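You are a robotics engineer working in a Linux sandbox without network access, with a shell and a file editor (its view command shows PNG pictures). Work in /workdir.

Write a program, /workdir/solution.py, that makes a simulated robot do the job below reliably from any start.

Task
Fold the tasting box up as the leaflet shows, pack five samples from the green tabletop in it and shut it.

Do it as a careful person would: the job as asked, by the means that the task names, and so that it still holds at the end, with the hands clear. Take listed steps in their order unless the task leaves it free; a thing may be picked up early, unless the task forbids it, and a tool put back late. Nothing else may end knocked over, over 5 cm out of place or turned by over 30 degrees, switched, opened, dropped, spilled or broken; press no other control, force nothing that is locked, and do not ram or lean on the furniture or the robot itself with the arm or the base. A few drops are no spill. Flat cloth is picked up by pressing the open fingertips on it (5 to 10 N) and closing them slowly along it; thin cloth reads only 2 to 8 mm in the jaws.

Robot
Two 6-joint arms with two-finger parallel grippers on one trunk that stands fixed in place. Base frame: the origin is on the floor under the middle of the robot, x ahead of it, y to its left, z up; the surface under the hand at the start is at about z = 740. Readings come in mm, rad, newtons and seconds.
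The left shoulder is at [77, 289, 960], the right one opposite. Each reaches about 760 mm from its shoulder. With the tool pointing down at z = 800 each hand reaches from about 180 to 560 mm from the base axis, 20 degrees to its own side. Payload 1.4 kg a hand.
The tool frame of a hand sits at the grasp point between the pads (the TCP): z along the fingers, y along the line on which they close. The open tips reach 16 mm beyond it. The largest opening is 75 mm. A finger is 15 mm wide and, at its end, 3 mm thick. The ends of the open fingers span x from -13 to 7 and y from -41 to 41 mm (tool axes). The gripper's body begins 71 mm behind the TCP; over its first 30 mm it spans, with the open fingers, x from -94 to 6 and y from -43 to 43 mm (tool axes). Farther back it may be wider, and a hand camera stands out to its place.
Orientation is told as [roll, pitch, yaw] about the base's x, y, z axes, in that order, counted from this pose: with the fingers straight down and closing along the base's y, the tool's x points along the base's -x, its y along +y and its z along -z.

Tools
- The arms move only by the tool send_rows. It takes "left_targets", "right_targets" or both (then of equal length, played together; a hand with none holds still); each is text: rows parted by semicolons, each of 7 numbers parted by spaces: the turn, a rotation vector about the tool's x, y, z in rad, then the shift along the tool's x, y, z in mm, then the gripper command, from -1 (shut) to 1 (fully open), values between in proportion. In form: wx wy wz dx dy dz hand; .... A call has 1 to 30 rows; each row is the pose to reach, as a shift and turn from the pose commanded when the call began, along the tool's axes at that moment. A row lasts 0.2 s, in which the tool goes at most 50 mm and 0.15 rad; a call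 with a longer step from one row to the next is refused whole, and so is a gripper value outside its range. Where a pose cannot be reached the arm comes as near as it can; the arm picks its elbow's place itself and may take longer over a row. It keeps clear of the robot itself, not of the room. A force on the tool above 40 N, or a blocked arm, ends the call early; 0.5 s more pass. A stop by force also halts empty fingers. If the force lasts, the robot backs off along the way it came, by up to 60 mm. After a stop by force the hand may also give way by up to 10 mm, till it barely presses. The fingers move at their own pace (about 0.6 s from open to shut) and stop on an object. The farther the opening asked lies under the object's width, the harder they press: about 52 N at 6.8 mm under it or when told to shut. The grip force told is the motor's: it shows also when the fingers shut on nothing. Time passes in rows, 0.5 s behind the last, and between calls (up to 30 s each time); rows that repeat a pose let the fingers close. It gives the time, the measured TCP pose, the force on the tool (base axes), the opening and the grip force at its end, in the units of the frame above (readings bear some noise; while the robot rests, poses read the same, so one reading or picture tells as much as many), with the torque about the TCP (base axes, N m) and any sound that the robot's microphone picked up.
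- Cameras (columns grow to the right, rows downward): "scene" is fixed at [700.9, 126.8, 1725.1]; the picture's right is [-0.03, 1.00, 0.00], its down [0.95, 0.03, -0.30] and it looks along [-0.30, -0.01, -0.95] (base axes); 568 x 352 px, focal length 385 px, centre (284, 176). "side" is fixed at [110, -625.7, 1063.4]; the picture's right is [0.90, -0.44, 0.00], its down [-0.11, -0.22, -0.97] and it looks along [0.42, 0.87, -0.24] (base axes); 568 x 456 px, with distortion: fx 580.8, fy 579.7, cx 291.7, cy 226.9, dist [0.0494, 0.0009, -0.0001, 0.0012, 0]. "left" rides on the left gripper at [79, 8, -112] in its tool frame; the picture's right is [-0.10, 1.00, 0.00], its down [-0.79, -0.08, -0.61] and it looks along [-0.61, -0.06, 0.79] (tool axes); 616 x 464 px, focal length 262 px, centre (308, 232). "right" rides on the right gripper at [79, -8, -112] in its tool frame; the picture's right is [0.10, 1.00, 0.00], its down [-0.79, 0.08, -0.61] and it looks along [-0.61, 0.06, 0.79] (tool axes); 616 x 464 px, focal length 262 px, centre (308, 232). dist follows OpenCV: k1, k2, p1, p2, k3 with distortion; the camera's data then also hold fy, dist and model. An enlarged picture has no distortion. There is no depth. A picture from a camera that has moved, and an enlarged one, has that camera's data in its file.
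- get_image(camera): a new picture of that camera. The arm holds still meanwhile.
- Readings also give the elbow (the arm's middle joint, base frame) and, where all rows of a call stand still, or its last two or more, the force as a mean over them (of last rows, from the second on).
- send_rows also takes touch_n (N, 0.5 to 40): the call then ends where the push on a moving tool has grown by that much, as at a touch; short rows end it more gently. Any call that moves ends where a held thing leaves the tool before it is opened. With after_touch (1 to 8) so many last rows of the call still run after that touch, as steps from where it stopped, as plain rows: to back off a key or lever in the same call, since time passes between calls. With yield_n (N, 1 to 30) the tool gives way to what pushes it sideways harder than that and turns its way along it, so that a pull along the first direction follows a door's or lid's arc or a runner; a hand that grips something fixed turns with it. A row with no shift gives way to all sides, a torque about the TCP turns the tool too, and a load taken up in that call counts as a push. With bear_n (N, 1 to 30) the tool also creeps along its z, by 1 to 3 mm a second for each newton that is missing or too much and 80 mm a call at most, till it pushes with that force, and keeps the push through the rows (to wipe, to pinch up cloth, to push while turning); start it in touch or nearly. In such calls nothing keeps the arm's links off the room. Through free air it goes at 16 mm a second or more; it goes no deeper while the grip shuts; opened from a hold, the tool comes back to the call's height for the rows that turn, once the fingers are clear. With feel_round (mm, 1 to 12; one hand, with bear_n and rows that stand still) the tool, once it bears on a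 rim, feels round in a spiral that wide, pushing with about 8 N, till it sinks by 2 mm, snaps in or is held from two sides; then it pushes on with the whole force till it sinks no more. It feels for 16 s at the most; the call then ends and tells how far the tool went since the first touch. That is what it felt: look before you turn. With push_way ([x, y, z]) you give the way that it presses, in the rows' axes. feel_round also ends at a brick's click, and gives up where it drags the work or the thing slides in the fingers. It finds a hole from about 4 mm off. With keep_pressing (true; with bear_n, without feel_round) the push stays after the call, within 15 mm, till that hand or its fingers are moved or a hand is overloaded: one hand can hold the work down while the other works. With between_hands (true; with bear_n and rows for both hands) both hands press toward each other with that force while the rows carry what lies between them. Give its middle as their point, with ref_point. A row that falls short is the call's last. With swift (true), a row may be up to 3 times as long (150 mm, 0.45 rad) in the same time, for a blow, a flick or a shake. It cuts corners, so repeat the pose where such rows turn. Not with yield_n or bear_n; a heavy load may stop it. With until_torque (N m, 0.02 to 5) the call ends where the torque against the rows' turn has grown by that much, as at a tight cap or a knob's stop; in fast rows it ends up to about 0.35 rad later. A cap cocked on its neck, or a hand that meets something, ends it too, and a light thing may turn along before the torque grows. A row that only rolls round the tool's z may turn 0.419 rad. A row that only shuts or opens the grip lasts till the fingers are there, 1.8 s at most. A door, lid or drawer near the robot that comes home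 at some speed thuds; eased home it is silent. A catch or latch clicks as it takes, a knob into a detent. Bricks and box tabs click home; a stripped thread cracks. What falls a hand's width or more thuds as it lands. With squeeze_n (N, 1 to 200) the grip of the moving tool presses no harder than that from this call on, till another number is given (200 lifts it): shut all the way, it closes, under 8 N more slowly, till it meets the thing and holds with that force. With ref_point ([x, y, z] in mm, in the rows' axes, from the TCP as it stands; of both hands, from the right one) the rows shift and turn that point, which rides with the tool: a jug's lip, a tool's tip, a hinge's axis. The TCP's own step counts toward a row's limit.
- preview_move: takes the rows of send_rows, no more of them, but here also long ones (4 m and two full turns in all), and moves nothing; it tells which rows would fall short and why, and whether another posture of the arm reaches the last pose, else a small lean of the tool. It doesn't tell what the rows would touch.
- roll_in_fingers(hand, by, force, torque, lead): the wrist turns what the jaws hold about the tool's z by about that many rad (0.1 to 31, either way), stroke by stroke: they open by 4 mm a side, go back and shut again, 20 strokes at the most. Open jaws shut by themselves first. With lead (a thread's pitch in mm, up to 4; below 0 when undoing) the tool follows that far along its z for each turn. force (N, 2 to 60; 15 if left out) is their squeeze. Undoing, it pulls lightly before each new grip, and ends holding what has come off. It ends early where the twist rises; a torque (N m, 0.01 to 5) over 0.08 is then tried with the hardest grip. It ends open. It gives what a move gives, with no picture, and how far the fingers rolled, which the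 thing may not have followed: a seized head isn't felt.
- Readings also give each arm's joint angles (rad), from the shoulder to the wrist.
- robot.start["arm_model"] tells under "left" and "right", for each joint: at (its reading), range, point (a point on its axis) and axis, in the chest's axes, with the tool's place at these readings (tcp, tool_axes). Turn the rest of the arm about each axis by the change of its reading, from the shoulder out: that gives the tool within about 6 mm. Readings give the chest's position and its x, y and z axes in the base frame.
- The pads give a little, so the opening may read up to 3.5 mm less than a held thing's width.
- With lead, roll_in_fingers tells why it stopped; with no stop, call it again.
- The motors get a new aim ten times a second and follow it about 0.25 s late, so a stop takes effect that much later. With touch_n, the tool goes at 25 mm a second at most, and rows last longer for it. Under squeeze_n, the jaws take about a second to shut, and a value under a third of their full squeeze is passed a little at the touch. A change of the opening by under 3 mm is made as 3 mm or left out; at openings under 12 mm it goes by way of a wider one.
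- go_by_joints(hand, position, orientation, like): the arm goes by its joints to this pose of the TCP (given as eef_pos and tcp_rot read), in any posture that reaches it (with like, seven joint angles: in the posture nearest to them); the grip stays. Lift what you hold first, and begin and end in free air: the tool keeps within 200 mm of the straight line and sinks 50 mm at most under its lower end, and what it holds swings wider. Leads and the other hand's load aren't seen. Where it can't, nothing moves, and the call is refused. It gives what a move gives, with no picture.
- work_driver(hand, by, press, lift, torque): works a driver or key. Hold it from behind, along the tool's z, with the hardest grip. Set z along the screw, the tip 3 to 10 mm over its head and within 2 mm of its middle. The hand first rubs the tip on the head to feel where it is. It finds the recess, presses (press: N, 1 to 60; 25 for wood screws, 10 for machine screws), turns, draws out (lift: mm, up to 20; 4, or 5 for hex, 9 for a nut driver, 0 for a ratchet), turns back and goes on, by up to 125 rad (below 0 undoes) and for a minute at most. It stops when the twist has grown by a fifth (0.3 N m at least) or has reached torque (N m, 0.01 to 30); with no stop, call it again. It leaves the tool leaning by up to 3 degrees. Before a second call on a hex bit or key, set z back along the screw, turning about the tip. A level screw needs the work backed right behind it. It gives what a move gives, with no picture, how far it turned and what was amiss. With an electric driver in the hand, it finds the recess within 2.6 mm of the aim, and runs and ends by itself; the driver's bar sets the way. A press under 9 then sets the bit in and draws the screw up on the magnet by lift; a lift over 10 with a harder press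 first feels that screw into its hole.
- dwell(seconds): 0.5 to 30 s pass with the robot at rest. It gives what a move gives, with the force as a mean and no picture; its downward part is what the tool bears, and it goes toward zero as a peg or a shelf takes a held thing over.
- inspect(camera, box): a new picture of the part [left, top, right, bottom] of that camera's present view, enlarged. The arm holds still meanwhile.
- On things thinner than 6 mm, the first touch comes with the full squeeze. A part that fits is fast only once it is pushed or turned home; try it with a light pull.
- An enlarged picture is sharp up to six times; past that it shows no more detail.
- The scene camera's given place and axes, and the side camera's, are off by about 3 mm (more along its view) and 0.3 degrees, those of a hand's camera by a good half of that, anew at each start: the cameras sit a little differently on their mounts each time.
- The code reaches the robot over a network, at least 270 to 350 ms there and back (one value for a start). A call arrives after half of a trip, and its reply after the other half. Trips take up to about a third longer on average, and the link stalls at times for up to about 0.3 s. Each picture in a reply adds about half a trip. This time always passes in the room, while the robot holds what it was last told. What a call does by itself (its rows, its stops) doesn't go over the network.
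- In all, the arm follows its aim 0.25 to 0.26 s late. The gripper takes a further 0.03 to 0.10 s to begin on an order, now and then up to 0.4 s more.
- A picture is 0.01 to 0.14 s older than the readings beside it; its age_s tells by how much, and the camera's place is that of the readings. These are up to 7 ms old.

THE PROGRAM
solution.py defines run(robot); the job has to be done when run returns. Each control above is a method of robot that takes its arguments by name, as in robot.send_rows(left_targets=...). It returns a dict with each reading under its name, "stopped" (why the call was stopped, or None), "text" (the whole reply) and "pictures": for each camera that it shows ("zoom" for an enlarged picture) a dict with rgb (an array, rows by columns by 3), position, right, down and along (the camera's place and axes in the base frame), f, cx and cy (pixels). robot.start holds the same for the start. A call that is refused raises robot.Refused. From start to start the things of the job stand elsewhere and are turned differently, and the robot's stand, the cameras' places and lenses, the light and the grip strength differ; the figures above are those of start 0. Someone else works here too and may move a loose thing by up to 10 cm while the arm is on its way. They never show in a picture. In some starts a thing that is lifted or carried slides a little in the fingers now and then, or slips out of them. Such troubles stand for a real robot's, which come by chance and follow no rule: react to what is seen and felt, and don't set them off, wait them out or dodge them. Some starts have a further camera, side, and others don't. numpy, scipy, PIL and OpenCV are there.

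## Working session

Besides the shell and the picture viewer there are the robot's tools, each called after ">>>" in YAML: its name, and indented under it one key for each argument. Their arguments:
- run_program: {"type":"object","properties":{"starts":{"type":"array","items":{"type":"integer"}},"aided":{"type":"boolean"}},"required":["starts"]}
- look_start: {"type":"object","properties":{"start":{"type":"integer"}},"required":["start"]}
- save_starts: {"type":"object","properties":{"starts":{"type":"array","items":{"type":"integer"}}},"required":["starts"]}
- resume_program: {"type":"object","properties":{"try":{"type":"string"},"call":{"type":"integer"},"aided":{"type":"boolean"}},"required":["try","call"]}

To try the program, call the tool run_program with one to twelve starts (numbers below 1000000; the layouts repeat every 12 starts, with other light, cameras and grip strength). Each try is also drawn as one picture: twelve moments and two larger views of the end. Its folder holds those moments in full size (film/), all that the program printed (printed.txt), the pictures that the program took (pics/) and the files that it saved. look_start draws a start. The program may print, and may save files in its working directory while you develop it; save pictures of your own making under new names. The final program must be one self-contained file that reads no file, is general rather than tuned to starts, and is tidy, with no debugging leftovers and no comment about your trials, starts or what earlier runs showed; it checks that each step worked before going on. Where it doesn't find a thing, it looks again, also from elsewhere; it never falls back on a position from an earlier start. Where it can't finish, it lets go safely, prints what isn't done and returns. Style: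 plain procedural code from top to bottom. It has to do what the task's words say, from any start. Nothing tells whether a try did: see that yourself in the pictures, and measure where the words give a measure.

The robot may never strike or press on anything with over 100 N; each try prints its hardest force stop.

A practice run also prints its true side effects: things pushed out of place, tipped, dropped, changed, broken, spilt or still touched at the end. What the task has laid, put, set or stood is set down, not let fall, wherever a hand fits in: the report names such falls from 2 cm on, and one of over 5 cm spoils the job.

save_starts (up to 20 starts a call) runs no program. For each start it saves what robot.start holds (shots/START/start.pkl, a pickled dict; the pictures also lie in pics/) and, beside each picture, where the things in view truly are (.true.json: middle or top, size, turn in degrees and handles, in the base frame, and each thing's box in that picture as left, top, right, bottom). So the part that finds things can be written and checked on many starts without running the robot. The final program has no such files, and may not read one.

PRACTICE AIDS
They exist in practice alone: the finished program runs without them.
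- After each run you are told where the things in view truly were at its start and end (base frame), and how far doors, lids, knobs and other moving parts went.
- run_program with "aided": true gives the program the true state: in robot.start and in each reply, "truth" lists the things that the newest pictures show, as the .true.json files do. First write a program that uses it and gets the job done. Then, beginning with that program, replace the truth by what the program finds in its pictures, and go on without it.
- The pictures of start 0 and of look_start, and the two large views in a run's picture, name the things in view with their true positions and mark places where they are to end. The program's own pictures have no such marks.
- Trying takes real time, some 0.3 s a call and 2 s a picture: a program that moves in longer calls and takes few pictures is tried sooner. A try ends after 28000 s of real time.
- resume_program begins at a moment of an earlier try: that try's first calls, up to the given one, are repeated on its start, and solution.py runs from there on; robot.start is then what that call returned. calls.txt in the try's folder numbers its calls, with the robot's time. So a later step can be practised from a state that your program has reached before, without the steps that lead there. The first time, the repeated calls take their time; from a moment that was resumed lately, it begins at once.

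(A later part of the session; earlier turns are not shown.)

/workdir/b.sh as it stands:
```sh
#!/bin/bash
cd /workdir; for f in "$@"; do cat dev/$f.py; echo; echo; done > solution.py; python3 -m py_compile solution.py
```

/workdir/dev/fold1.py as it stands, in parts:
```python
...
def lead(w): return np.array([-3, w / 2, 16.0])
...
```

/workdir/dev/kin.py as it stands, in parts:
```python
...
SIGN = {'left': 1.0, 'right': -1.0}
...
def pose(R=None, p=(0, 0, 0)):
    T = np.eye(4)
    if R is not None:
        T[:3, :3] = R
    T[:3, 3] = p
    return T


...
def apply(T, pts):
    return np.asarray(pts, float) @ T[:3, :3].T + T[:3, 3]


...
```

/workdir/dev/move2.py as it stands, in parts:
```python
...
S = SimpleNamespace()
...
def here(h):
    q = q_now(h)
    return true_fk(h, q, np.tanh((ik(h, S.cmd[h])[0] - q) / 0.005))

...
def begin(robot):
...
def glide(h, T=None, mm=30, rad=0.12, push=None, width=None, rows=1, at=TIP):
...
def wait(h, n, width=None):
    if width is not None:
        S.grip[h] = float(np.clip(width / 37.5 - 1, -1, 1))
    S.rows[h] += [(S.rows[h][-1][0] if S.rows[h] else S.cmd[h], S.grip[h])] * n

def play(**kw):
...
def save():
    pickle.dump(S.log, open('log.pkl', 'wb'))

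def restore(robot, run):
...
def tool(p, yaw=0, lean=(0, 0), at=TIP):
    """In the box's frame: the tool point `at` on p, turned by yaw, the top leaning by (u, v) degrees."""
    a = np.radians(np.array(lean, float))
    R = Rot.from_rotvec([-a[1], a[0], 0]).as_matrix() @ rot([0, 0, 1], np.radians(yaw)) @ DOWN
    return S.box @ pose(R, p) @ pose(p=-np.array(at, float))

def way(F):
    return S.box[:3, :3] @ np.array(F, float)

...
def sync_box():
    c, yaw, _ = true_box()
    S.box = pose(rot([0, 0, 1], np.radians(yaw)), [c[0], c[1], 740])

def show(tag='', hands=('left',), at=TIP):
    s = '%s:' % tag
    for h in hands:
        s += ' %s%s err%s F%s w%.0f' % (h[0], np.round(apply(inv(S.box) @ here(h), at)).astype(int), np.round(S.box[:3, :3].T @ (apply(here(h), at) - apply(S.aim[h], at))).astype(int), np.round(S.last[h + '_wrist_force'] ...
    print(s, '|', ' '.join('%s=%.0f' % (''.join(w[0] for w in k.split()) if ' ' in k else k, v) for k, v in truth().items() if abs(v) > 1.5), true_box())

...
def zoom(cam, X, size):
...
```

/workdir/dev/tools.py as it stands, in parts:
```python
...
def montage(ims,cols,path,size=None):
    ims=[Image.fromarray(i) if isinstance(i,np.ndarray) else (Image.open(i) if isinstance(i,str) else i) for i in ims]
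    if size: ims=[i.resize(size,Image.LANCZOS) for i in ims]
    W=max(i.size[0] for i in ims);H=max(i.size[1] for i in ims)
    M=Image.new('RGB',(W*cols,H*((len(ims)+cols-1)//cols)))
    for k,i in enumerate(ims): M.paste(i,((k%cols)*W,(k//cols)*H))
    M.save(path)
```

```bash
cd /workdir && cat runs/030_start0/printed.txt | tail -22; echo; cat runs/031_start0/printed.txt; cat runs/031_start0/calls.txt | tail -22; cat dev/tools.py; cat dev/boxmodel.py
```

```text
lifted: l[-75  40 116] err[-2 -2  2] F[ 0 -1 -4] w2 r[   3 -232   55] err[-2 -4 -6] F[ 2 -1  3] w74 | nbe=79 ns=64 nfe=79 ffe=75 ([416.0, 145.0, 801.0], 0.0, 26)
lowered: l[-98  43  16] err[-1  1  2] F[ 2  1 19] w2 r[  30 -129   50] err[-5 -6 -9] F[-10  -5   1] w75 | nbe=79 inner=6 ns=90 top=7 front=12 ffe=75 nfe=79 ([404.0, 155.0, 742.0], 3.0, 0)
f90: r[ 33 -77  74] err[-2  1  1] F[-11  -9   0] w75 | nbe=79 inner=4 ns=90 top=5 front=80 ffe=86 nfe=89 fs=74 ([405.0, 156.0, 741.0], 4.0, 0)
off: l[-95  43  15] err[-1  1  1] F[ 0  2 21] w2 | nbe=79 ns=90 nfe=86 front=38 ffe=76 ([405.0, 156.0, 741.0], 4.0, 0)
ready: l[-95  43  15] err[-1  1  1] F[ 1  1 19] w2 r[  27 -206   50] err[-10   3   3] F[2 0 2] w56 | nbe=79 ns=90 nfe=86 front=38 ffe=76 ([405.0, 156.0, 741.0], 4.0, 0)
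-82,86: r[ 39 -76  92] err[4 6 6] F[-8 -8  1] w56 | nbe=79 ns=90 inner=3 top=4 ffe=89 front=88 nfe=90 fs=72 ([405.0, 156.0, 742.0], 4.0, 0)
-62,84: r[ 38 -62  89] err[3 0 5] F[ -9 -11   2] w56 | nbe=79 inner=10 ns=90 top=13 ffe=93 front=91 nfe=90 fs=72 ([405.0, 156.0, 741.0], 4.0, 0)
-47,74: r[ 39 -46  76] err[4 1 2] F[ -9 -10   4] w56 | nbe=79 top=43 inner=13 ns=90 ffe=103 front=90 nfe=90 fs=74 ([405.0, 156.0, 741.0], 4.0, 0)
-42,60: r[ 39 -40  60] err[4 2 0] F[-8 -7  5] w56 | top=69 nbe=79 inner=13 ns=90 front=90 ffe=110 fs=84 nfe=90 ([405.0, 156.0, 741.0], 4.0, 0)
Traceback (most recent call last):
  File "solution.py", line 415, in run
    glide(R, tool([U, v, z], 0, (-13, ln), lead(w)), 7, push=way([0, *F]), width=w, at=lead(w))
    ~~~~~^^^^^^^^^^^^^^^^^^^^^^^^^^^^^^^^^^^^^^^^^^^^^^^^^^^^^^^^^^^^^^^^^^^^^^^^^^^^^^^^^^^^^^
  File "solution.py", line 170, in glide
    assert m > 0, (h, q, m)
           ^^^^^
AssertionError: ('right', array([0.78396056, 1.40339072, 0.24017101, 1.32232047, 1.69023111,
       0.7630736 ]), np.float64(-0.17556261506344412))

restored at 296.1 296.1
-42,52: r[ 38 -43  50] err[ 3 -1 -2] F[8 8 6] w50 | top=92 nbe=79 inner=13 front=88 ffe=100 ns=90 fs=92 nfe=90 ([405.0, 156.0, 741.0], 4.0, 0)
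-42,45: r[ 37 -43  49] err[ 2 -1  4] F[-7 -8  9] w44 | top=93 nbe=79 inner=12 front=87 ns=90 ffe=99 fs=92 nfe=89 ([405.0, 156.0, 741.0], 4.0, 0)
-45,30: r[ 38 -44  48] err[ 3  1 18] F[ -7 -10  12] w35 | top=94 inner=13 nbe=79 front=87 ns=90 ffe=98 fs=92 nfe=89 ([405.0, 156.0, 741.0], 4.0, 0)
-51,18: r[ 38 -48  46] err[ 3  3 28] F[ 3  3 18] w30 | top=91 nbe=79 inner=21 front=87 ffe=97 ns=90 fs=92 nfe=89 ([405.0, 156.0, 741.0], 4.0, 0)
-58,12: r[ 40 -55  35] err[ 5  3 23] F[3 4 8] w22 | top=98 nbe=79 inner=49 front=90 ffe=90 ns=90 fs=90 nfe=90 ([405.0, 156.0, 741.0], 4.0, 0)
shut N=49: r[ 41 -68  36] err[ 6  5 24] F[5 8 6] w15 | top=92 nbe=79 inner=69 front=90 ffe=90 ns=90 fs=89 nfe=90 ([405.0, 156.0, 741.0], 4.0, 0)
off: r[  32 -154  118] err[-3 -4 -2] F[7 6 1] w30 | nbe=79 ns=90 inner=34 top=54 nfe=87 front=51 ffe=78 ([404.0, 154.0, 741.0], 3.0, 0)
94 264.1 s send_rows
95 267.8 s send_rows
96 271.3 s send_rows
97 274.0 s send_rows
98 277.7 s send_rows
99 281.6 s send_rows
100 285.3 s send_rows
101 286.8 s send_rows
102 291.3 s send_rows
103 292.9 s send_rows
104 294.6 s send_rows
105 296.1 s send_rows
106 297.6 s send_rows
107 298.8 s send_rows
108 299.1 s inspect
109 300.9 s send_rows
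110 302.4 s send_rows
111 302.7 s inspect
112 304.1 s send_rows
113 306.2 s send_rows
114 309.7 s send_rows
115 310.1 s inspect
import json, numpy as np, cv2
from PIL import Image
def loadpic(path):
    p=json.load(open(path.replace('.png','.json')))
    for k in ('position','right','down','along'): p[k]=np.array(p[k],float)
    p['rgb']=np.array(Image.open(path).convert('RGB'))
    return p
def proj(p,X):
    d=np.asarray(X,float)-p['position']
    z=d@p['along']
    return np.stack([p['cx']+p['f']*(d@p['right'])/z,p['cy']+p['f']*(d@p['down'])/z],-1)
def montage(ims,cols,path,size=None):
    ims=[Image.fromarray(i) if isinstance(i,np.ndarray) else (Image.open(i) if isinstance(i,str) else i) for i in ims]
    if size: ims=[i.resize(size,Image.LANCZOS) for i in ims]
    W=max(i.size[0] for i in ims);H=max(i.size[1] for i in ims)
    M=Image.new('RGB',(W*cols,H*((len(ims)+cols-1)//cols)))
    for k,i in enumerate(ims): M.paste(i,((k%cols)*W,(k//cols)*H))
    M.save(path)
CARD = 3.0


def mirrored(points):
    return points + [(-u, v) for u, v in points[::-1]]


def make_panels():
    """name: (parent, a point of the crease, the crease's axis, outline), all in the flat blank's frame."""
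    panels = {
        'floor': (None, None, None, mirrored([(96.5, -76.5), (96.5, 76.5)])),
        'front': ('floor', (0, -76.5), (-1, 0), mirrored([(96.5, -76.5), (97.6, -82), (97.6, -127.5)])),
        'top': ('front', (0, -127.5), (-1, 0), mirrored([(93.6, -127.5), (93.6, -134.3)])),
        'inner': ('top', (0, -134.3), (-1, 0), mirrored([(93.5, -134.3), (90.7, -182.5), (70.5, -182.5), (68.8, -185.4), (37.2, -185.4), (35.5, -182.5)])),
        'back': ('floor', (0, 76.5), (1, 0), mirrored([(96.3, 76.5), (96.3, 127.7)])),
        'lid': ('back', (0, 127.7), (1, 0), mirrored([(92.2, 127.7), (92.2, 270.2)])),
        'flap': ('lid', (0, 270.2), (1, 0), mirrored([(86.8, 270.2), (75.3, 312.4)])),
    }
    for end, s in (('near', -1), ('far', 1)):
        def flip(points):
            return [(s * u, v) for u, v in points]
        ear = [(99.5, 73.3), (145.3, 73.3), (145.3, 112.5), (135.2, 131.8), (99.5, 131.8)]
        panels[end + ' side'] = ('floor', (s * 96.5, 0), (0, -s), flip([(96.5, -73.3), (147.3, -73.3), (147.3, 73.3), (96.5, 73.3)]))
        panels[end + ' front ear'] = (end + ' side', (0, -73.3), (-1, 0), flip([(u, -v) for u, v in ear]))
        panels[end + ' back ear'] = (end + ' side', (0, 73.3), (1, 0), flip(ear))
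        panels[end + ' wing'] = ('lid', (s * 92.2, 0), (0, -s), flip([(92.2, 134), (100.5, 135.5), (109, 141), (117.5, 151), (126, 164), (134.6, 180.7), (134.6, 246.7), (92.2, 263)]))
    return panels


PANELS = make_panels()
SLOTS = [[(s * 35, -71.8), (s * 71.3, -71.8), (s * 71.3, -67.3), (s * 35, -67.3)] for s in (-1, 1)]


def panel_poses(angles):
    """The pose of each panel in the floor's frame, for fold angles in degrees."""
    poses = {'floor': np.eye(4)}
    for name, (parent, point, axis, _) in PANELS.items():
        if parent:
            poses[name] = poses[parent] @ turn_about((*point, 0), (*axis, 0), np.radians(angles.get(name, 0.0)))
    return poses
```

View /workdir/runs/031_start0/pics/151_zoom.png

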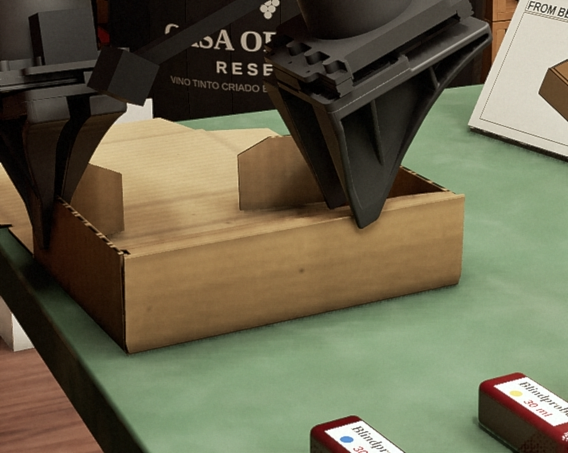

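View /workdir/runs/031_start0/pics/155_zoom.png

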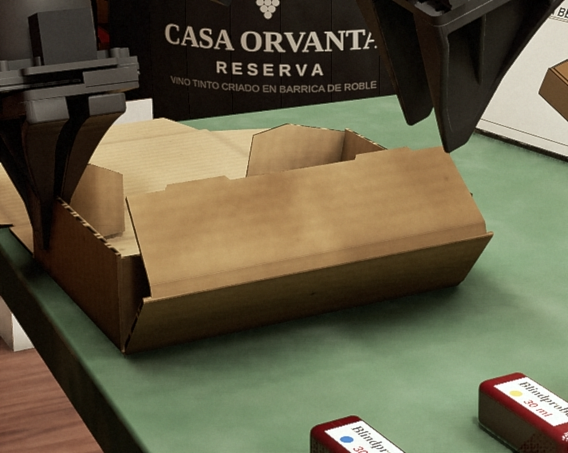

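```bash
cd /workdir
cat > dev/exp_c.py <<'E'
def run(robot):
    begin(robot); restore(robot, '031'); sync_box()
    try:
        U = 35
        wait(R, 2, 22)
        for z in (28, 20, 12):
            glide(R, tool([U, -56, z], 0, (-21, 0), lead(24)), 5, push=way([0, 0, -5]), width=24, at=lead(24))
            wait(R, 2); play(); show('%d' % z, (R,), lead(24))
        glide(R, tool([U, -73, 12], 0, (-21, 0)), 3, width=0); wait(R, 4); play(); show('shut N=%.0f' % S.last['right_grasp_force'], (R,))
        print(S.last['text'][:900])
        zoom('side', [0, -60, 40], 300)
        wait(R, 3, 30); glide(R, tool([U - 15, -73, 75], 0, (-21, 0)), 15); glide(R, tool([U, -150, 120], 0, (-21, -10)), 30); play(); show('off', (R,))
        wait(L, 3, 30); glide(L, pose(p=[0, 0, 70]) @ S.aim[L], 20); play(); show('free')
        zoom('scene', [0, 0, 40], 400)
    finally:
        save()
E
./b.sh kin move2 fold1 exp_c; cat dev/dry.py; T0=031:306.2 python3 dev/dry.py 0 | grep -v '|'
```

```text
# dry run of solution.py against a perfect arm, to catch errors and reach problems
import sys,pickle,json,numpy as np
sys.path.insert(0,'/workdir');sys.path.insert(0,'/workdir/dev')
import os;os.chdir('/tmp')
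from kin import *
import solution,shape
class Fake:
    class Refused(Exception): pass
    def __init__(s,n):
        s.start=pickle.load(open(f'/workdir/shots/{n}/start.pkl','rb'));s.T={h:read_pose(s.start,h) for h in SIGN};s.t=0;s.n=0;s.w={h:75 for h in SIGN}
        s.start['truth']=[dict(name='tasting box',centre=[*map(float,sys.argv[2:4])]+[741] if len(sys.argv)>2 else [370,120,741],yaw=0,tilt=0)]
        if os.environ.get('RHO'): s.start['truth']+=[dict(name='tasting box '+n,now=float(os.environ['RHO'])) for n in ('left side','right side')]
        if os.environ.get('T0'):
            import glob
            run,t=os.environ['T0'].split(':'); s.t=s.start['t']=float(t)
            e=[e for e in pickle.load(open(glob.glob('/workdir/runs/%s*/log.pkl'%run)[0],'rb')) if e['r']['t']<=s.t+.11][-1]
            s.T=dict(e['cmd']); s.start.update({k:v for k,v in e['r'].items() if k!='truth' or len(sys.argv)<3})
    def reply(s):
        r=dict(s.start);r['t']=s.t;s.n+=1
        for h in SIGN:
            r[h+'_gripper_width']=s.w[h] if s.w[h]>1 else float(os.environ.get('W0',3))
            r[h+'_eef_pos']=s.T[h][:3,3].tolist();r[h+'_tcp_rot']=Rot.from_matrix(s.T[h][:3,:3]@DOWN).as_euler('xyz').tolist()
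        r['pictures']=dict(r['pictures'],zoom=r['pictures']['scene'])
        return r
    def send_rows(s,**k):
        worst=[999,999]
        R={h:[np.array(x.split(),float) for x in k[h+'_targets'].split(';')] for h in SIGN if h+'_targets' in k}

        for i in range(len(list(R.values())[0])):
            T={h:s.T[h]@pose(Rot.from_rotvec(R[h][i][:3]).as_matrix(),R[h][i][3:6]) if h in R else s.T[h] for h in SIGN}
            for h in R: s.w[h]=(R[h][i][6]+1)*37.5
            d,zb,zf=shape.clearance(T,s.w); worst=[min(worst[0],d),min(worst[1],*zb.values())]
        if worst[0]<25 or worst[1]<10: print('!!! call',s.n,'hands %.0f body height %.0f'%tuple(worst))
        for h in SIGN:
            if h+'_targets' in k:
                rows=[np.array(x.split(),float) for x in k[h+'_targets'].split(';')];prev=np.eye(4)
                for x in rows:
                    D=pose(Rot.from_rotvec(x[:3]).as_matrix(),x[3:6]);E=inv(prev)@D;prev=D
                    assert np.linalg.norm(E[:3,3])<=50 and Rot.from_matrix(E[:3,:3]).magnitude()<=.15,'step'
                s.T[h]=s.T[h]@D
        s.t+=.2*len(rows)+.85
        return s.reply()
    def go_by_joints(s,hand,position,orientation,**k):
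        s.T[hand]=pose(Rot.from_euler('xyz',orientation).as_matrix()@DOWN,position);return s.reply()
    def __getattr__(s,n): return lambda **k:s.reply()
f=Fake(int(sys.argv[1]));solution.run(f);print('time',f.t,'calls',f.n)
restored at 306.2 306.2
t: 306.2
left_eef_pos: [306.3, 197.4, 768.7]
left_tcp_rot: [-0.005, -0.3, -1.564]
left_wrist_force: [0.1, 1.5, 19.9]
left_mean force: [-0.1, 1.72, 20.33]
left_wrist_torque: [-0.24, -0.11, 0.3]
left_gripper_width: 2.0
left_grasp_force: 51.9
left_joint angles: [0.368, 0.307, 0.0, 2.403, 0.321, 1.29, -1.18]
left_elbow: [152.9, 264.1, 1212.0]
right_eef_pos: [443.5, 88.6, 791.2]
right_tcp_rot: [0.072, -0.377, -0.015]
right_wrist_force: [5.2, 8.3, 6.3]
right_mean force: [5.83, 6.95, 6.76]
right_wrist_torque: [0.28, -0.02, -0.13]
right_gripper_width: 15.0
right_grasp_force: 48.7
right_joint angles: [0.805, 1.084, 0.0, 0.934, 0.808, 1.792, 0.771]
right_elbow: [236.1, -117.0, 1083.1]
right joints allow a turn about the tool's z of: [1.047, -1.571]
chest position: [-0.3, -0.2, 959.8]
chest axes: [[1.0, 0.0, 0.0004], [0.0, 1.0, 0.0002], [-0.0004, -0.0002, 1.0]]
time 319.49999999999994 calls 8
```

>>> resume_program:
  try: "031"
  call: 113
  aided: true

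```text
refused: try: one of 020_start0, 021_start0, 022_start0, 023_start0, 024_start0, 025_start0, 026_start0, 027_start0, 028_start0, 029_start0, 030_start0, 031_start0
```

>>> resume_program:
  try: "031_start0"
  call: 113
  aided: true

```text
start 0: the program ran to its end; ended at 321 s after 8 calls; force stops 0; side effects: none; picture: runs/032_start0/film.png
truly, at the start (base frame, mm): tasting box middle [419.0, 137.0, 741.0], turned 5.0 degrees; sample middle [547.0, -97.0, 751.0], turned -93.0 degrees; tasting box inside top [418.0, 139.0, 743.0], turned 5.0 degrees; sample middle [363.0, -113.0, 751.0], turned -84.0 degrees; sample middle [502.0, -109.0, 751.0], turned -87.0 degrees; sample middle [447.0, -107.0, 751.0], turned -86.0 degrees; sample middle [621.0, -152.0, 751.0], turned -75.0 degrees; tasting box left side middle [297.0, 127.0, 741.0], turned to -0.0 degrees (shut 90.0, open 0.0); tasting box left front ear middle [306.0, 24.0, 741.0], turned to -0.0 degrees (shut 90.0, open 0.0); tasting box left back ear middle [288.0, 228.0, 741.0], turned to 0.0 degrees (shut 90.0, open 0.0); tasting box front wall middle [427.0, 35.0, 741.0], turned to -0.0 degrees (shut 90.0, open 0.0); tasting box wall top middle [430.0, 6.0, 741.0], turned to 0.0 degrees (shut 90.0, open 0.0); tasting box back wall middle [410.0, 239.0, 741.0], turned to 0.0 degrees (shut 90.0, open 0.0); tasting box inner wall middle [432.0, -22.0, 741.0], turned to 0.0 degrees (shut 90.0, open 0.0); tasting box left lid wing middle [291.0, 329.0, 741.0], turned to 0.0 degrees (shut 90.0, open 0.0); tasting box right side middle [540.0, 147.0, 741.0], turned to -0.0 degrees (shut 90.0, open 0.0)
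truly, at the end (base frame, mm): tasting box middle [398.0, 155.0, 741.0], turned 3.0 degrees; sample middle [547.0, -97.0, 751.0], turned -93.0 degrees; tasting box inside top [398.0, 157.0, 743.0], turned 3.0 degrees; sample middle [363.0, -113.0, 751.0], turned -84.0 degrees; sample middle [502.0, -109.0, 751.0], turned -87.0 degrees; sample middle [447.0, -107.0, 751.0], turned -86.0 degrees; sample middle [621.0, -152.0, 751.0], turned -75.0 degrees; tasting box left back ear middle [326.0, 231.0, 767.0], turned to 79.1 degrees (shut 90.0, open 0.0); tasting box left side middle [301.0, 151.0, 767.0], turned to 89.3 degrees (shut 90.0, open 0.0); tasting box wall top middle [401.0, 82.0, 794.0], turned to 69.8 degrees (shut 90.0, open 0.0); tasting box front wall middle [401.0, 79.0, 767.0], turned to 89.7 degrees (shut 90.0, open 0.0); tasting box right front ear middle [469.0, 85.0, 768.0], turned to 89.6 degrees (shut 90.0, open 0.0); tasting box inner wall middle [401.0, 86.0, 770.0], turned to 108.0 degrees (shut 90.0, open 0.0); tasting box left front ear middle [334.0, 79.0, 767.0], turned to 89.6 degrees (shut 90.0, open 0.0); tasting box back wall middle [393.0, 257.0, 742.0], turned to 0.2 degrees (shut 90.0, open 0.0); tasting box right back ear middle [464.0, 239.0, 768.0], turned to 74.3 degrees (shut 90.0, open 0.0)
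truly, parts that move: tasting box left side turns from 90 (shut) to 0 (open) degrees: -0 at the start, -0 to 89.9 on the way, 89.3 at the end; tasting box left front ear turns from 90 (shut) to 0 (open) degrees: -0 at the start, -0 to 90 on the way, 89.6 at the end; tasting box left back ear turns from 90 (shut) to 0 (open) degrees: 0 at the start, 0 to 79.2 on the way, 79.1 at the end; tasting box front wall turns from 90 (shut) to 0 (open) degrees: -0 at the start, -0 to 90.5 on the way, 89.7 at the end; tasting box wall top turns from 90 (shut) to 0 (open) degrees: 0 at the start, 0 to 97.6 on the way, 69.8 at the end; tasting box back wall turns from 90 (shut) to 0 (open) degrees: 0 at the start, 0 to 0.2 on the way, 0.2 at the end; tasting box inner wall turns from 90 (shut) to 0 (open) degrees: 0 at the start, 0 to 110.3 on the way, 108 at the end; tasting box left lid wing turns from 90 (shut) to 0 (open) degrees: 0 at the start, 0 to 0.1 on the way, 0.1 at the end
restored at 306.2 306.2
28: r[ 41 -54  36] err[6 2 8] F[-6 -8  2] w22 | top=89 nbe=79 ffe=90 inner=60 front=88 ns=90 fs=89 nfe=90 ([405.0, 155.0, 741.0], 3.0, 0)
20: r[ 38 -53  19] err[ 3  3 -1] F[2 1 7] w22 | inner=64 front=89 ffe=90 top=96 nbe=79 ns=90 fs=90 nfe=90 ([405.0, 155.0, 741.0], 3.0, 0)
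12: r[ 38 -53  18] err[3 3 6] F[ 1  0 10] w23 | inner=64 front=89 ffe=90 top=96 nbe=79 ns=90 fs=90 nfe=90 ([405.0, 155.0, 741.0], 3.0, 0)
shut N=52: r[ 39 -71  19] err[4 2 7] F[6 7 1] w8 | inner=110 front=90 ffe=90 top=70 nbe=79 ns=89 fs=88 nfe=90 ([405.0, 155.0, 741.0], 3.0, 0)
t: 314.3
left_eef_pos: [306.5, 197.3, 768.7]
left_tcp_rot: [-0.004, -0.3, -1.569]
left_wrist_force: [0.3, 1.7, 19.9]
left_mean force: [0.28, 1.48, 20.33]
left_wrist_torque: [-0.12, -0.12, 0.31]
left_gripper_width: 2.2
left_grasp_force: 52.1
left_joint angles: [0.368, 0.307, 0.0, 2.403, 0.321, 1.29, -1.185]
left_elbow: [152.9, 264.1, 1211.9]
right_eef_pos: [442.0, 85.8, 774.8]
right_tcp_rot: [0.059, -0.37, -0.01]
right_wrist_force: [6.4, 6.8, 0.9]
right_mean force: [6.67, 8.06, 0.66]
right_wrist_torque: [-0.23, 0.1, -0.13]
right_gripper_width: 8.5
right_grasp_force: 52.0
right_joint angles: [0.805, 1.107, 0.0, 0.953, 0.778, 1.794, 0.768]
right_elbow: [238.0, -116.0, 1077.9]
right joints allow a turn about the tool's z of: [1.047, -1.571]
chest position: [-0.2, -0.1, 959.8]
chest axes: [[1.0, 0.0, 0.0002], [0.0, 1.0, 0.0001], [-0.0002, -0.0001, 1.0]]
off: r[  31 -153  118] err[-4 -3 -2] F[8 5 1] w30 | nbe=79 ns=90 top=70 nfe=90 front=90 inner=108 ffe=90 ([405.0, 155.0, 741.0], 3.0, 0)
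free: l[-89  41  90] err[ 5 -2  6] F[ 0 -1 -3] w30 | nbe=79 ns=89 top=70 front=90 ffe=90 inner=108 nfe=90 fbe=74 ([398.0, 155.0, 741.0], 3.0, 0)
```

```bash
cd /workdir && ls runs/032_start0/pics && tail -9 runs/032_start0/calls.txt && python3 -c "
import sys; sys.path.insert(0,'dev')
from tools import *
import glob
f=sorted(glob.glob('runs/032_start0/pics/*.png')); montage(f,2,'/tmp/m.png',(710,500))"; python3 - <<'E'
import pickle
L=pickle.load(open('/workdir/runs/032_start0/log.pkl','rb'))
for e in L[-8:]:
    print(e['r']['t'],[l for l in e['r']['text'].split('\n') if 'sound' in l or 'click' in l or 'heard' in l])
E
```

```text
160_zoom.json
160_zoom.png
163_zoom.json
163_zoom.png
113 306.2 s send_rows
114 308.9 s send_rows
115 310.6 s send_rows
116 312.2 s send_rows
117 314.3 s send_rows
118 314.6 s inspect
119 318.3 s send_rows
120 320.8 s send_rows
121 321.1 s inspect
304.1 []
306.2 []
308.9 []
310.6 []
312.2 []
314.3 []
318.3 []
320.8 []
```

View /tmp/m.png

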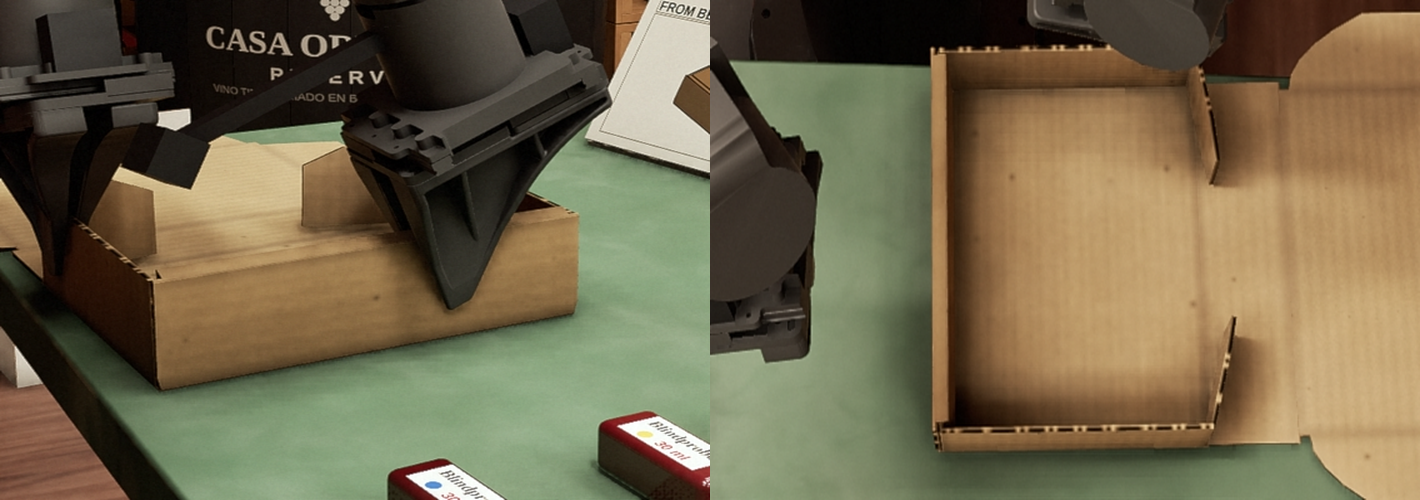

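```bash
cd /workdir && cat > dev/exp_c.py <<'E'
def run(robot):
    begin(robot); restore(robot, '032'); sync_box()
    try:
        glide(L, pose(p=[-20, 60, 60]) @ S.aim[L], 30)
        for U in (0,):
            glide(R, tool([U, -73, 85], 90, (0, -10)), 25, 0.14, width=0); glide(R, tool([U, -73, 62], 90, (0, -10)), 8); wait(R, 1); play(); show('over', (R,))
            for F in (5, 10, 15, 20, 26):
                glide(R, tool([U, -73, 55], 90, (0, -10)), 3, push=[0, 0, -F], rows=2); wait(R, 2); play(); show('F%d' % F, (R,))
            glide(R, tool([U, -73, 56], 90, (0, -10)), rows=3); glide(R, tool([U, -120, 110], 90, (0, -10)), 20); play(); show('off', (R,))
        zoom('side', [0, -60, 40], 300)
    finally:
        save()
E
./b.sh kin move2 fold1 exp_c; T0=032:321.1 python3 dev/dry.py 0 | grep -v '|'
```

```text
restored at 320.8 320.8
time 335.84999999999997 calls 8
```

>>> resume_program:
  try: "032_start0"
  call: 121
  aided: true

```text
start 0: the program ran to its end; ended at 337 s after 8 calls; force stops 0; side effects: none; picture: runs/033_start0/film.png
truly, at the start (base frame, mm): tasting box middle [419.0, 137.0, 741.0], turned 5.0 degrees; sample middle [547.0, -97.0, 751.0], turned -93.0 degrees; tasting box inside top [418.0, 139.0, 743.0], turned 5.0 degrees; sample middle [363.0, -113.0, 751.0], turned -84.0 degrees; sample middle [502.0, -109.0, 751.0], turned -87.0 degrees; sample middle [447.0, -107.0, 751.0], turned -86.0 degrees; sample middle [621.0, -152.0, 751.0], turned -75.0 degrees; tasting box left side middle [297.0, 127.0, 741.0], turned to -0.0 degrees (shut 90.0, open 0.0); tasting box left front ear middle [306.0, 24.0, 741.0], turned to -0.0 degrees (shut 90.0, open 0.0); tasting box left back ear middle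 [288.0, 228.0, 741.0], turned to 0.0 degrees (shut 90.0, open 0.0); tasting box front wall middle [427.0, 35.0, 741.0], turned to -0.0 degrees (shut 90.0, open 0.0); tasting box wall top middle [430.0, 6.0, 741.0], turned to 0.0 degrees (shut 90.0, open 0.0); tasting box back wall middle [410.0, 239.0, 741.0], turned to 0.0 degrees (shut 90.0, open 0.0); tasting box inner wall middle [432.0, -22.0, 741.0], turned to 0.0 degrees (shut 90.0, open 0.0); tasting box left lid wing middle [291.0, 329.0, 741.0], turned to 0.0 degrees (shut 90.0, open 0.0); tasting box right side middle [540.0, 147.0, 741.0], turned to -0.0 degrees (shut 90.0, open 0.0)
truly, at the end (base frame, mm): tasting box middle [398.0, 155.0, 741.0], turned 3.0 degrees; sample middle [547.0, -97.0, 751.0], turned -93.0 degrees; tasting box inside top [398.0, 157.0, 743.0], turned 3.0 degrees; sample middle [363.0, -113.0, 751.0], turned -84.0 degrees; sample middle [502.0, -109.0, 751.0], turned -87.0 degrees; sample middle [447.0, -107.0, 751.0], turned -86.0 degrees; sample middle [621.0, -152.0, 751.0], turned -75.0 degrees; tasting box wall top middle [401.0, 82.0, 794.0], turned to 70.2 degrees (shut 90.0, open 0.0); tasting box front wall middle [401.0, 79.0, 767.0], turned to 89.6 degrees (shut 90.0, open 0.0); tasting box inner wall middle [401.0, 86.0, 770.0], turned to 106.8 degrees (shut 90.0, open 0.0); tasting box left back ear middle [325.0, 231.0, 768.0], turned to 79.1 degrees (shut 90.0, open 0.0); tasting box left side middle [301.0, 151.0, 767.0], turned to 88.3 degrees (shut 90.0, open 0.0); tasting box right side middle [495.0, 160.0, 767.0], turned to 88.3 degrees (shut 90.0, open 0.0); tasting box left lid wing middle [278.0, 353.0, 742.0], turned to 0.1 degrees (shut 90.0, open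 0.0); tasting box back wall middle [393.0, 257.0, 742.0], turned to 0.1 degrees (shut 90.0, open 0.0); tasting box lid middle [389.0, 354.0, 742.0], turned to -0.1 degrees (shut 90.0, open 0.0)
truly, parts that move: tasting box left side turns from 90 (shut) to 0 (open) degrees: -0 at the start, -0 to 89.8 on the way, 88.3 at the end; tasting box left front ear turns from 90 (shut) to 0 (open) degrees: -0 at the start, -0 to -0 on the way, -0 at the end; tasting box left back ear turns from 90 (shut) to 0 (open) degrees: 0 at the start, 0 to 79.2 on the way, 79.1 at the end; tasting box front wall turns from 90 (shut) to 0 (open) degrees: -0 at the start, -0 to 90 on the way, 89.6 at the end; tasting box wall top turns from 90 (shut) to 0 (open) degrees: 0 at the start, 0 to 95.8 on the way, 70.2 at the end; tasting box back wall turns from 90 (shut) to 0 (open) degrees: 0 at the start, 0 to 0.2 on the way, 0.1 at the end; tasting box inner wall turns from 90 (shut) to 0 (open) degrees: 0 at the start, 0 to 110.3 on the way, 106.8 at the end; tasting box left lid wing turns from 90 (shut) to 0 (open) degrees: 0 at the start, 0 to 0.1 on the way, 0.1 at the end
restored at 320.8 321.1
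over: r[ -2 -74  62] err[-2 -1  0] F[1 1 3] w0 | top=70 inner=108 front=90 fs=88 ns=89 nbe=79 fbe=74 ([398.0, 155.0, 741.0], 3.0, 0)
F5: r[ -4 -75  53] err[-4 -2 -2] F[ 7  7 11] w0 | top=70 inner=108 front=90 fs=88 ns=89 nbe=79 fbe=74 ([398.0, 155.0, 741.0], 3.0, 0)
F10: r[ -4 -75  52] err[-4 -2 -3] F[ 6  6 15] w0 | top=70 inner=108 front=90 fs=88 ns=89 nbe=79 fbe=74 ([398.0, 155.0, 741.0], 3.0, 0)
F15: r[ -3 -76  51] err[-3 -3 -4] F[ 0  0 18] w0 | top=70 inner=107 front=90 fs=88 ns=89 nbe=79 fbe=74 ([398.0, 155.0, 741.0], 3.0, 0)
F20: r[ -3 -77  50] err[-3 -4 -5] F[-5 -6 21] w0 | top=70 inner=107 front=90 fs=88 ns=89 nbe=79 fbe=74 ([398.0, 155.0, 741.0], 3.0, 0)
F26: r[ -5 -78  47] err[-5 -5 -8] F[ 1  2 28] w0 | top=70 inner=107 front=90 fs=88 ns=88 nbe=79 fbe=74 ([398.0, 155.0, 741.0], 3.0, 0)
off: r[  -1 -119  107] err[-1  1 -3] F[8 8 0] w0 | top=70 front=90 inner=107 nbe=79 ns=88 fs=88 ([398.0, 155.0, 741.0], 3.0, 0)
```

```bash
cd /workdir && cat >> dev/move2.py <<'E'

def peek(h, X, size):
    p = S.robot.start['pictures'][h] if False else None
    T = here(h); s = SIGN[h]
    c = apply(T, [79, 8 * s, -112]); A = T[:3, :3] @ np.array([[-0.10 * s, 1, 0], [-0.79, -0.08 * s, -0.61], [-0.61, -0.06 * s, 0.79]]).T
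    d = (apply(S.box, X) - c) @ A
    u, v, r = 308 + 262 * d[0] / d[2], 232 + 262 * d[1] / d[2], max(52, 262 * size / d[2] / 2)
    r2 = r * 464 / 616
    u, v = np.clip(u, r, 616 - r), np.clip(v, r2, 464 - r2)
    return S.robot.inspect(camera=h, box=[int(u - r), int(v - r2), int(u + r), int(v + r2)])['pictures']['zoom']
E
cat > dev/exp_c.py <<'E'
def run(robot):
    begin(robot); restore(robot, '033'); sync_box()
    try:
        glide(R, tool([0, -200, 150], 90, (0, -10)), 30)
        glide(L, tool([35, 10, 110], -90, (0, 5)), 30, width=75); glide(L, tool([35, 10, 70], -90, (0, 15)), 20); wait(L, 2); play(); show('look')
        peek(L, [53, -70, 8], 90); peek(L, [-53, -70, 8], 90); peek(L, [0, -70, 25], 260)
    finally:
        save()
E
./b.sh kin move2 fold1 exp_c; tail -2 runs/033_start0/calls.txt; T0=033:337.1 python3 dev/dry.py 0 | grep -v '|'
```

```text
128 336.3 s send_rows
129 336.6 s inspect
restored at 336.3 336.3
time 340.15000000000003 calls 4
```

>>> resume_program:
  try: "033_start0"
  call: 128
  aided: true

```text
start 0: the program ran to its end; ended at 341 s after 4 calls; force stops 0; side effects: none; picture: runs/034_start0/film.png
truly, at the start (base frame, mm): tasting box middle [419.0, 137.0, 741.0], turned 5.0 degrees; sample middle [547.0, -97.0, 751.0], turned -93.0 degrees; tasting box inside top [418.0, 139.0, 743.0], turned 5.0 degrees; sample middle [363.0, -113.0, 751.0], turned -84.0 degrees; sample middle [502.0, -109.0, 751.0], turned -87.0 degrees; sample middle [447.0, -107.0, 751.0], turned -86.0 degrees; sample middle [621.0, -152.0, 751.0], turned -75.0 degrees; tasting box left side middle [297.0, 127.0, 741.0], turned to -0.0 degrees (shut 90.0, open 0.0); tasting box left front ear middle [306.0, 24.0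, 741.0], turned to -0.0 degrees (shut 90.0, open 0.0); tasting box left back ear middle [288.0, 228.0, 741.0], turned to 0.0 degrees (shut 90.0, open 0.0); tasting box front wall middle [427.0, 35.0, 741.0], turned to -0.0 degrees (shut 90.0, open 0.0); tasting box wall top middle [430.0, 6.0, 741.0], turned to 0.0 degrees (shut 90.0, open 0.0); tasting box back wall middle [410.0, 239.0, 741.0], turned to 0.0 degrees (shut 90.0, open 0.0); tasting box inner wall middle [432.0, -22.0, 741.0], turned to 0.0 degrees (shut 90.0, open 0.0); tasting box left lid wing middle [291.0, 329.0, 741.0], turned to 0.0 degrees (shut 90.0, open 0.0); tasting box right side middle [540.0, 147.0, 741.0], turned to -0.0 degrees (shut 90.0, open 0.0)
truly, at the end (base frame, mm): tasting box middle [398.0, 155.0, 741.0], turned 3.0 degrees; sample middle [547.0, -97.0, 751.0], turned -93.0 degrees; tasting box inside top [398.0, 157.0, 743.0], turned 3.0 degrees; sample middle [363.0, -113.0, 751.0], turned -84.0 degrees; sample middle [502.0, -109.0, 751.0], turned -87.0 degrees; sample middle [447.0, -107.0, 751.0], turned -86.0 degrees; sample middle [621.0, -152.0, 751.0], turned -75.0 degrees; tasting box right side middle [495.0, 160.0, 767.0], turned to 88.3 degrees (shut 90.0, open 0.0); tasting box wall top middle [401.0, 82.0, 794.0], turned to 70.2 degrees (shut 90.0, open 0.0); tasting box right back ear middle [464.0, 239.0, 768.0], turned to 74.3 degrees (shut 90.0, open 0.0); tasting box inner wall middle [401.0, 86.0, 770.0], turned to 106.8 degrees (shut 90.0, open 0.0); tasting box front wall middle [401.0, 79.0, 767.0], turned to 89.6 degrees (shut 90.0, open 0.0); tasting box back wall middle [393.0, 257.0, 742.0], turned to 0.1 degrees (shut 90.0, open 0.0); tasting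 box left back ear middle [325.0, 231.0, 768.0], turned to 79.1 degrees (shut 90.0, open 0.0); tasting box left side middle [301.0, 151.0, 767.0], turned to 88.3 degrees (shut 90.0, open 0.0); tasting box left front ear middle [333.0, 79.0, 768.0], turned to 89.6 degrees (shut 90.0, open 0.0)
truly, parts that move: tasting box left side turns from 90 (shut) to 0 (open) degrees: -0 at the start, -0 to 89.3 on the way, 88.3 at the end; tasting box left front ear turns from 90 (shut) to 0 (open) degrees: -0 at the start, -0 to 89.6 on the way, 89.6 at the end; tasting box left back ear turns from 90 (shut) to 0 (open) degrees: 0 at the start, 0 to 79.1 on the way, 79.1 at the end; tasting box front wall turns from 90 (shut) to 0 (open) degrees: -0 at the start, -0 to 89.7 on the way, 89.6 at the end; tasting box wall top turns from 90 (shut) to 0 (open) degrees: 0 at the start, 0 to 70.3 on the way, 70.2 at the end; tasting box back wall turns from 90 (shut) to 0 (open) degrees: 0 at the start, 0 to 0.2 on the way, 0.1 at the end; tasting box inner wall turns from 90 (shut) to 0 (open) degrees: 0 at the start, 0 to 108 on the way, 106.8 at the end; tasting box left lid wing turns from 90 (shut) to 0 (open) degrees: 0 at the start, 0 to 0.1 on the way, 0.1 at the end
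restored at 336.3 336.3
look: l[33  9 83] err[-2 -1 13] F[ 1 -1  3] w74 | fs=88 fbe=74 top=70 inner=107 front=90 nbe=79 ns=88 nfe=90 ([398.0, 155.0, 741.0], 3.0, 0)
```

```bash
cd /workdir && cat > mm.sh <<'E'
#!/bin/bash
# montage of a run's pictures: mm.sh RUN [cols] [w] [h] [first] [last]
python3 - "$@" <<'P'
import sys,glob; sys.path.insert(0,'/workdir/dev')
from tools import *
a=sys.argv[1:]+[None]*6
f=sorted(glob.glob('/workdir/runs/%s*/pics/*.png'%a[0]))[int(a[4] or 0):int(a[5]) if a[5] else None]
print([x.split('/')[-1] for x in f]); montage(f,int(a[1] or 2),'/tmp/m.png',(int(a[2] or 616),int(a[3] or 464)))
P
E
chmod +x mm.sh; ./mm.sh 034 3
```

```text
['177_zoom.png', '178_zoom.png', '179_zoom.png']
```

View /tmp/m.png

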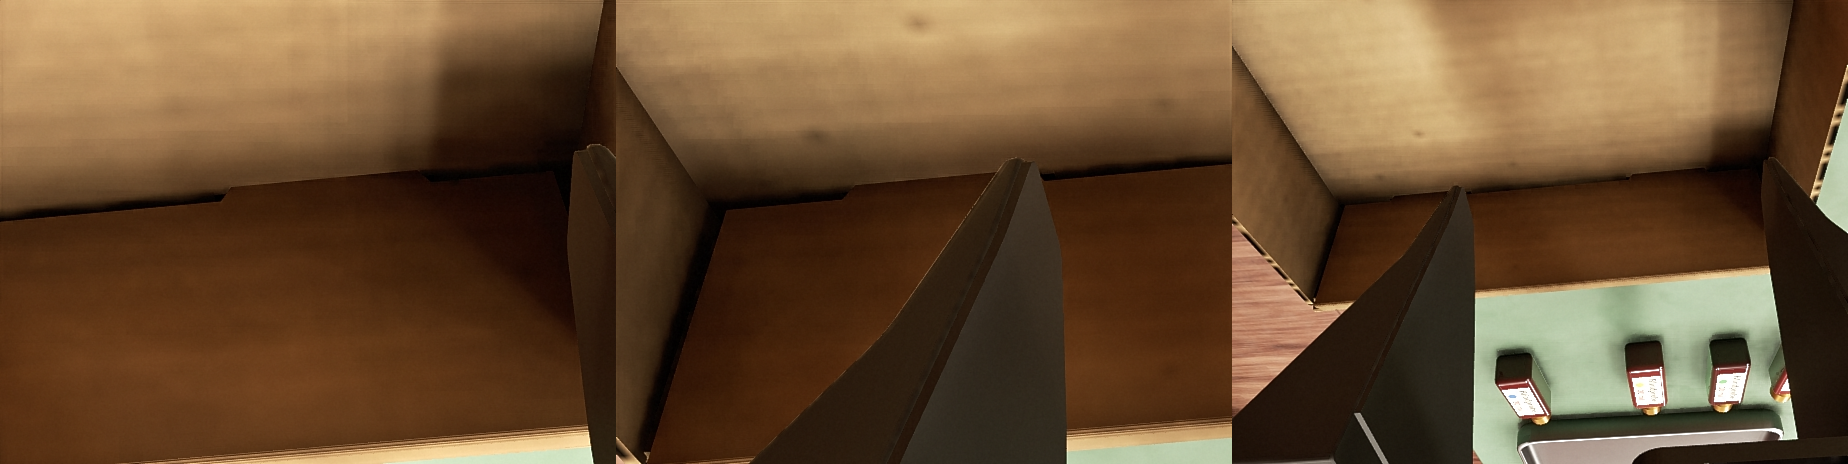

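```bash
cd /workdir && cat > dev/exp_c.py <<'E'
def run(robot):
    begin(robot); restore(robot, '033'); sync_box()
    try:
        U = 0
        T = lambda z: tool([U, -73, z], 0, (-15, 0))
        glide(R, tool([U, -90, 100], 0, (-15, 0)), 30, 0.14, width=34); glide(R, T(70), 15); glide(R, T(24), 10); wait(R, 2); play(); show('straddle', (R,))
        wait(R, 7, 0); play(squeeze_n=15); show('squeeze N=%.0f' % S.last['right_grasp_force'], (R,))
        for z, F in ((20, 8), (16, 16), (12, 22), (8, 26)):
            glide(R, T(z), 2, push=[0, 0, -F]); wait(R, 2); play(); show('z%d' % z, (R,))
            print([l for l in S.last['text'].split('\n') if 'sound' in l or 'click' in l or 'heard' in l])
        glide(R, T(10), rows=2); wait(R, 3, 30); glide(R, T(75), 15); play(); show('off', (R,))
    finally:
        save()
E
./b.sh kin move2 fold1 exp_c; T0=033:337.1 python3 dev/dry.py 0 | grep -v '|'
```

```text
restored at 336.3 336.3
[]
[]
!!! call 4 hands 86 body height -7
[]
!!! call 5 hands 99 body height -24
[]
!!! call 6 hands 72 body height 1
time 354.6499999999999 calls 7
```

>>> resume_program:
  try: "033_start0"
  call: 128
  aided: true

```text
start 0: the program ran to its end; ended at 356 s after 7 calls; force stops 0; side effects: none; picture: runs/035_start0/film.png
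truly, at the start (base frame, mm): tasting box middle [419.0, 137.0, 741.0], turned 5.0 degrees; sample middle [547.0, -97.0, 751.0], turned -93.0 degrees; tasting box inside top [418.0, 139.0, 743.0], turned 5.0 degrees; sample middle [363.0, -113.0, 751.0], turned -84.0 degrees; sample middle [502.0, -109.0, 751.0], turned -87.0 degrees; sample middle [447.0, -107.0, 751.0], turned -86.0 degrees; sample middle [621.0, -152.0, 751.0], turned -75.0 degrees; tasting box left side middle [297.0, 127.0, 741.0], turned to -0.0 degrees (shut 90.0, open 0.0); tasting box left front ear middle [306.0, 24.0, 741.0], turned to -0.0 degrees (shut 90.0, open 0.0); tasting box left back ear middle [288.0, 228.0, 741.0], turned to 0.0 degrees (shut 90.0, open 0.0); tasting box front wall middle [427.0, 35.0, 741.0], turned to -0.0 degrees (shut 90.0, open 0.0); tasting box wall top middle [430.0, 6.0, 741.0], turned to 0.0 degrees (shut 90.0, open 0.0); tasting box back wall middle [410.0, 239.0, 741.0], turned to 0.0 degrees (shut 90.0, open 0.0); tasting box inner wall middle [432.0, -22.0, 741.0], turned to 0.0 degrees (shut 90.0, open 0.0); tasting box left lid wing middle [291.0, 329.0, 741.0], turned to 0.0 degrees (shut 90.0, open 0.0); tasting box right side middle [540.0, 147.0, 741.0], turned to -0.0 degrees (shut 90.0, open 0.0)
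truly, at the end (base frame, mm): tasting box middle [398.0, 153.0, 742.0], turned 3.0 degrees; sample middle [547.0, -97.0, 751.0], turned -93.0 degrees; tasting box inside top [398.0, 155.0, 743.0], turned 3.0 degrees; sample middle [363.0, -113.0, 751.0], turned -84.0 degrees; sample middle [502.0, -109.0, 751.0], turned -87.0 degrees; sample middle [447.0, -107.0, 751.0], turned -86.0 degrees; sample middle [621.0, -152.0, 751.0], turned -75.0 degrees; tasting box wall top middle [401.0, 80.0, 793.0], turned to 83.0 degrees (shut 90.0, open 0.0); tasting box inner wall middle [401.0, 84.0, 768.0], turned to 96.1 degrees (shut 90.0, open 0.0); tasting box front wall middle [402.0, 77.0, 767.0], turned to 89.5 degrees (shut 90.0, open 0.0); tasting box left front ear middle [334.0, 77.0, 768.0], turned to 89.6 degrees (shut 90.0, open 0.0); tasting box left side middle [301.0, 149.0, 767.0], turned to 88.8 degrees (shut 90.0, open 0.0); tasting box right side middle [495.0, 158.0, 767.0], turned to 88.8 degrees (shut 90.0, open 0.0); tasting box left back ear middle [326.0, 229.0, 768.0], turned to 78.7 degrees (shut 90.0, open 0.0); tasting box right back ear middle [464.0, 238.0, 768.0], turned to 73.9 degrees (shut 90.0, open 0.0); tasting box left lid wing middle [278.0, 351.0, 742.0], turned to 0.1 degrees (shut 90.0, open 0.0)
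truly, parts that move: tasting box left side turns from 90 (shut) to 0 (open) degrees: -0 at the start, -0 to 88.8 on the way, 88.8 at the end; tasting box left front ear turns from 90 (shut) to 0 (open) degrees: -0 at the start, -0 to 89.6 on the way, 89.6 at the end; tasting box left back ear turns from 90 (shut) to 0 (open) degrees: 0 at the start, 0 to 79.1 on the way, 78.7 at the end; tasting box front wall turns from 90 (shut) to 0 (open) degrees: -0 at the start, -0 to 89.9 on the way, 89.5 at the end; tasting box wall top turns from 90 (shut) to 0 (open) degrees: 0 at the start, 0 to 83.7 on the way, 83 at the end; tasting box back wall turns from 90 (shut) to 0 (open) degrees: 0 at the start, -0.4 to 0.1 on the way, -0.1 at the end; tasting box inner wall turns from 90 (shut) to 0 (open) degrees: 0 at the start, 0 to 109.3 on the way, 96.1 at the end; tasting box left lid wing turns from 90 (shut) to 0 (open) degrees: 0 at the start, 0 to 0.1 on the way, 0.1 at the end
restored at 336.3 336.3
straddle: r[ -2 -74  24] err[-2 -1  0] F[0 0 3] w34 | front=90 inner=107 top=70 nfe=90 ns=88 fs=88 nbe=79 fbe=74 ([398.0, 155.0, 741.0], 3.0, 0)
squeeze N=17: r[ -1 -73  24] err[-1  0  0] F[2 0 4] w9 | inner=109 front=90 top=71 nfe=90 ns=88 fs=88 nbe=79 fbe=74 ([398.0, 152.0, 742.0], 3.0, 0)
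z20: r[ -2 -73  22] err[-2  0  2] F[ 1  2 13] w9 | inner=109 front=90 top=71 nfe=90 ns=88 fs=88 nbe=79 fbe=74 ([398.0, 152.0, 742.0], 3.0, 0)
[]
{'heard': 'click, click'}
z16: r[ -2 -74  16] err[-2 -1  0] F[ 3  2 20] w9 | inner=99 front=90 top=81 nfe=90 ns=89 fs=89 nbe=79 fbe=74 ([398.0, 152.0, 742.0], 3.0, 0)
['heard: click, click']
z12: r[ -5 -76   0] err[ -5  -3 -12] F[ 1  1 22] w9 | front=90 inner=97 top=84 nfe=90 ns=89 fs=89 nbe=79 fbe=74 ([398.0, 152.0, 742.0], 3.0, 0)
[]
z8: r[ -7 -77  -3] err[ -7  -4 -11] F[-2 -3 27] w9 | front=90 inner=97 top=84 nfe=90 ns=89 fs=89 nbe=79 fbe=74 ([398.0, 152.0, 742.0], 3.0, 0)
[]
off: r[  4 -75  69] err[ 4 -2 -6] F[ 0 -1 -4] w30 | top=83 inner=96 front=90 nfe=90 ns=89 fs=89 nbe=79 fbe=74 ([398.0, 153.0, 742.0], 3.0, 0)
```

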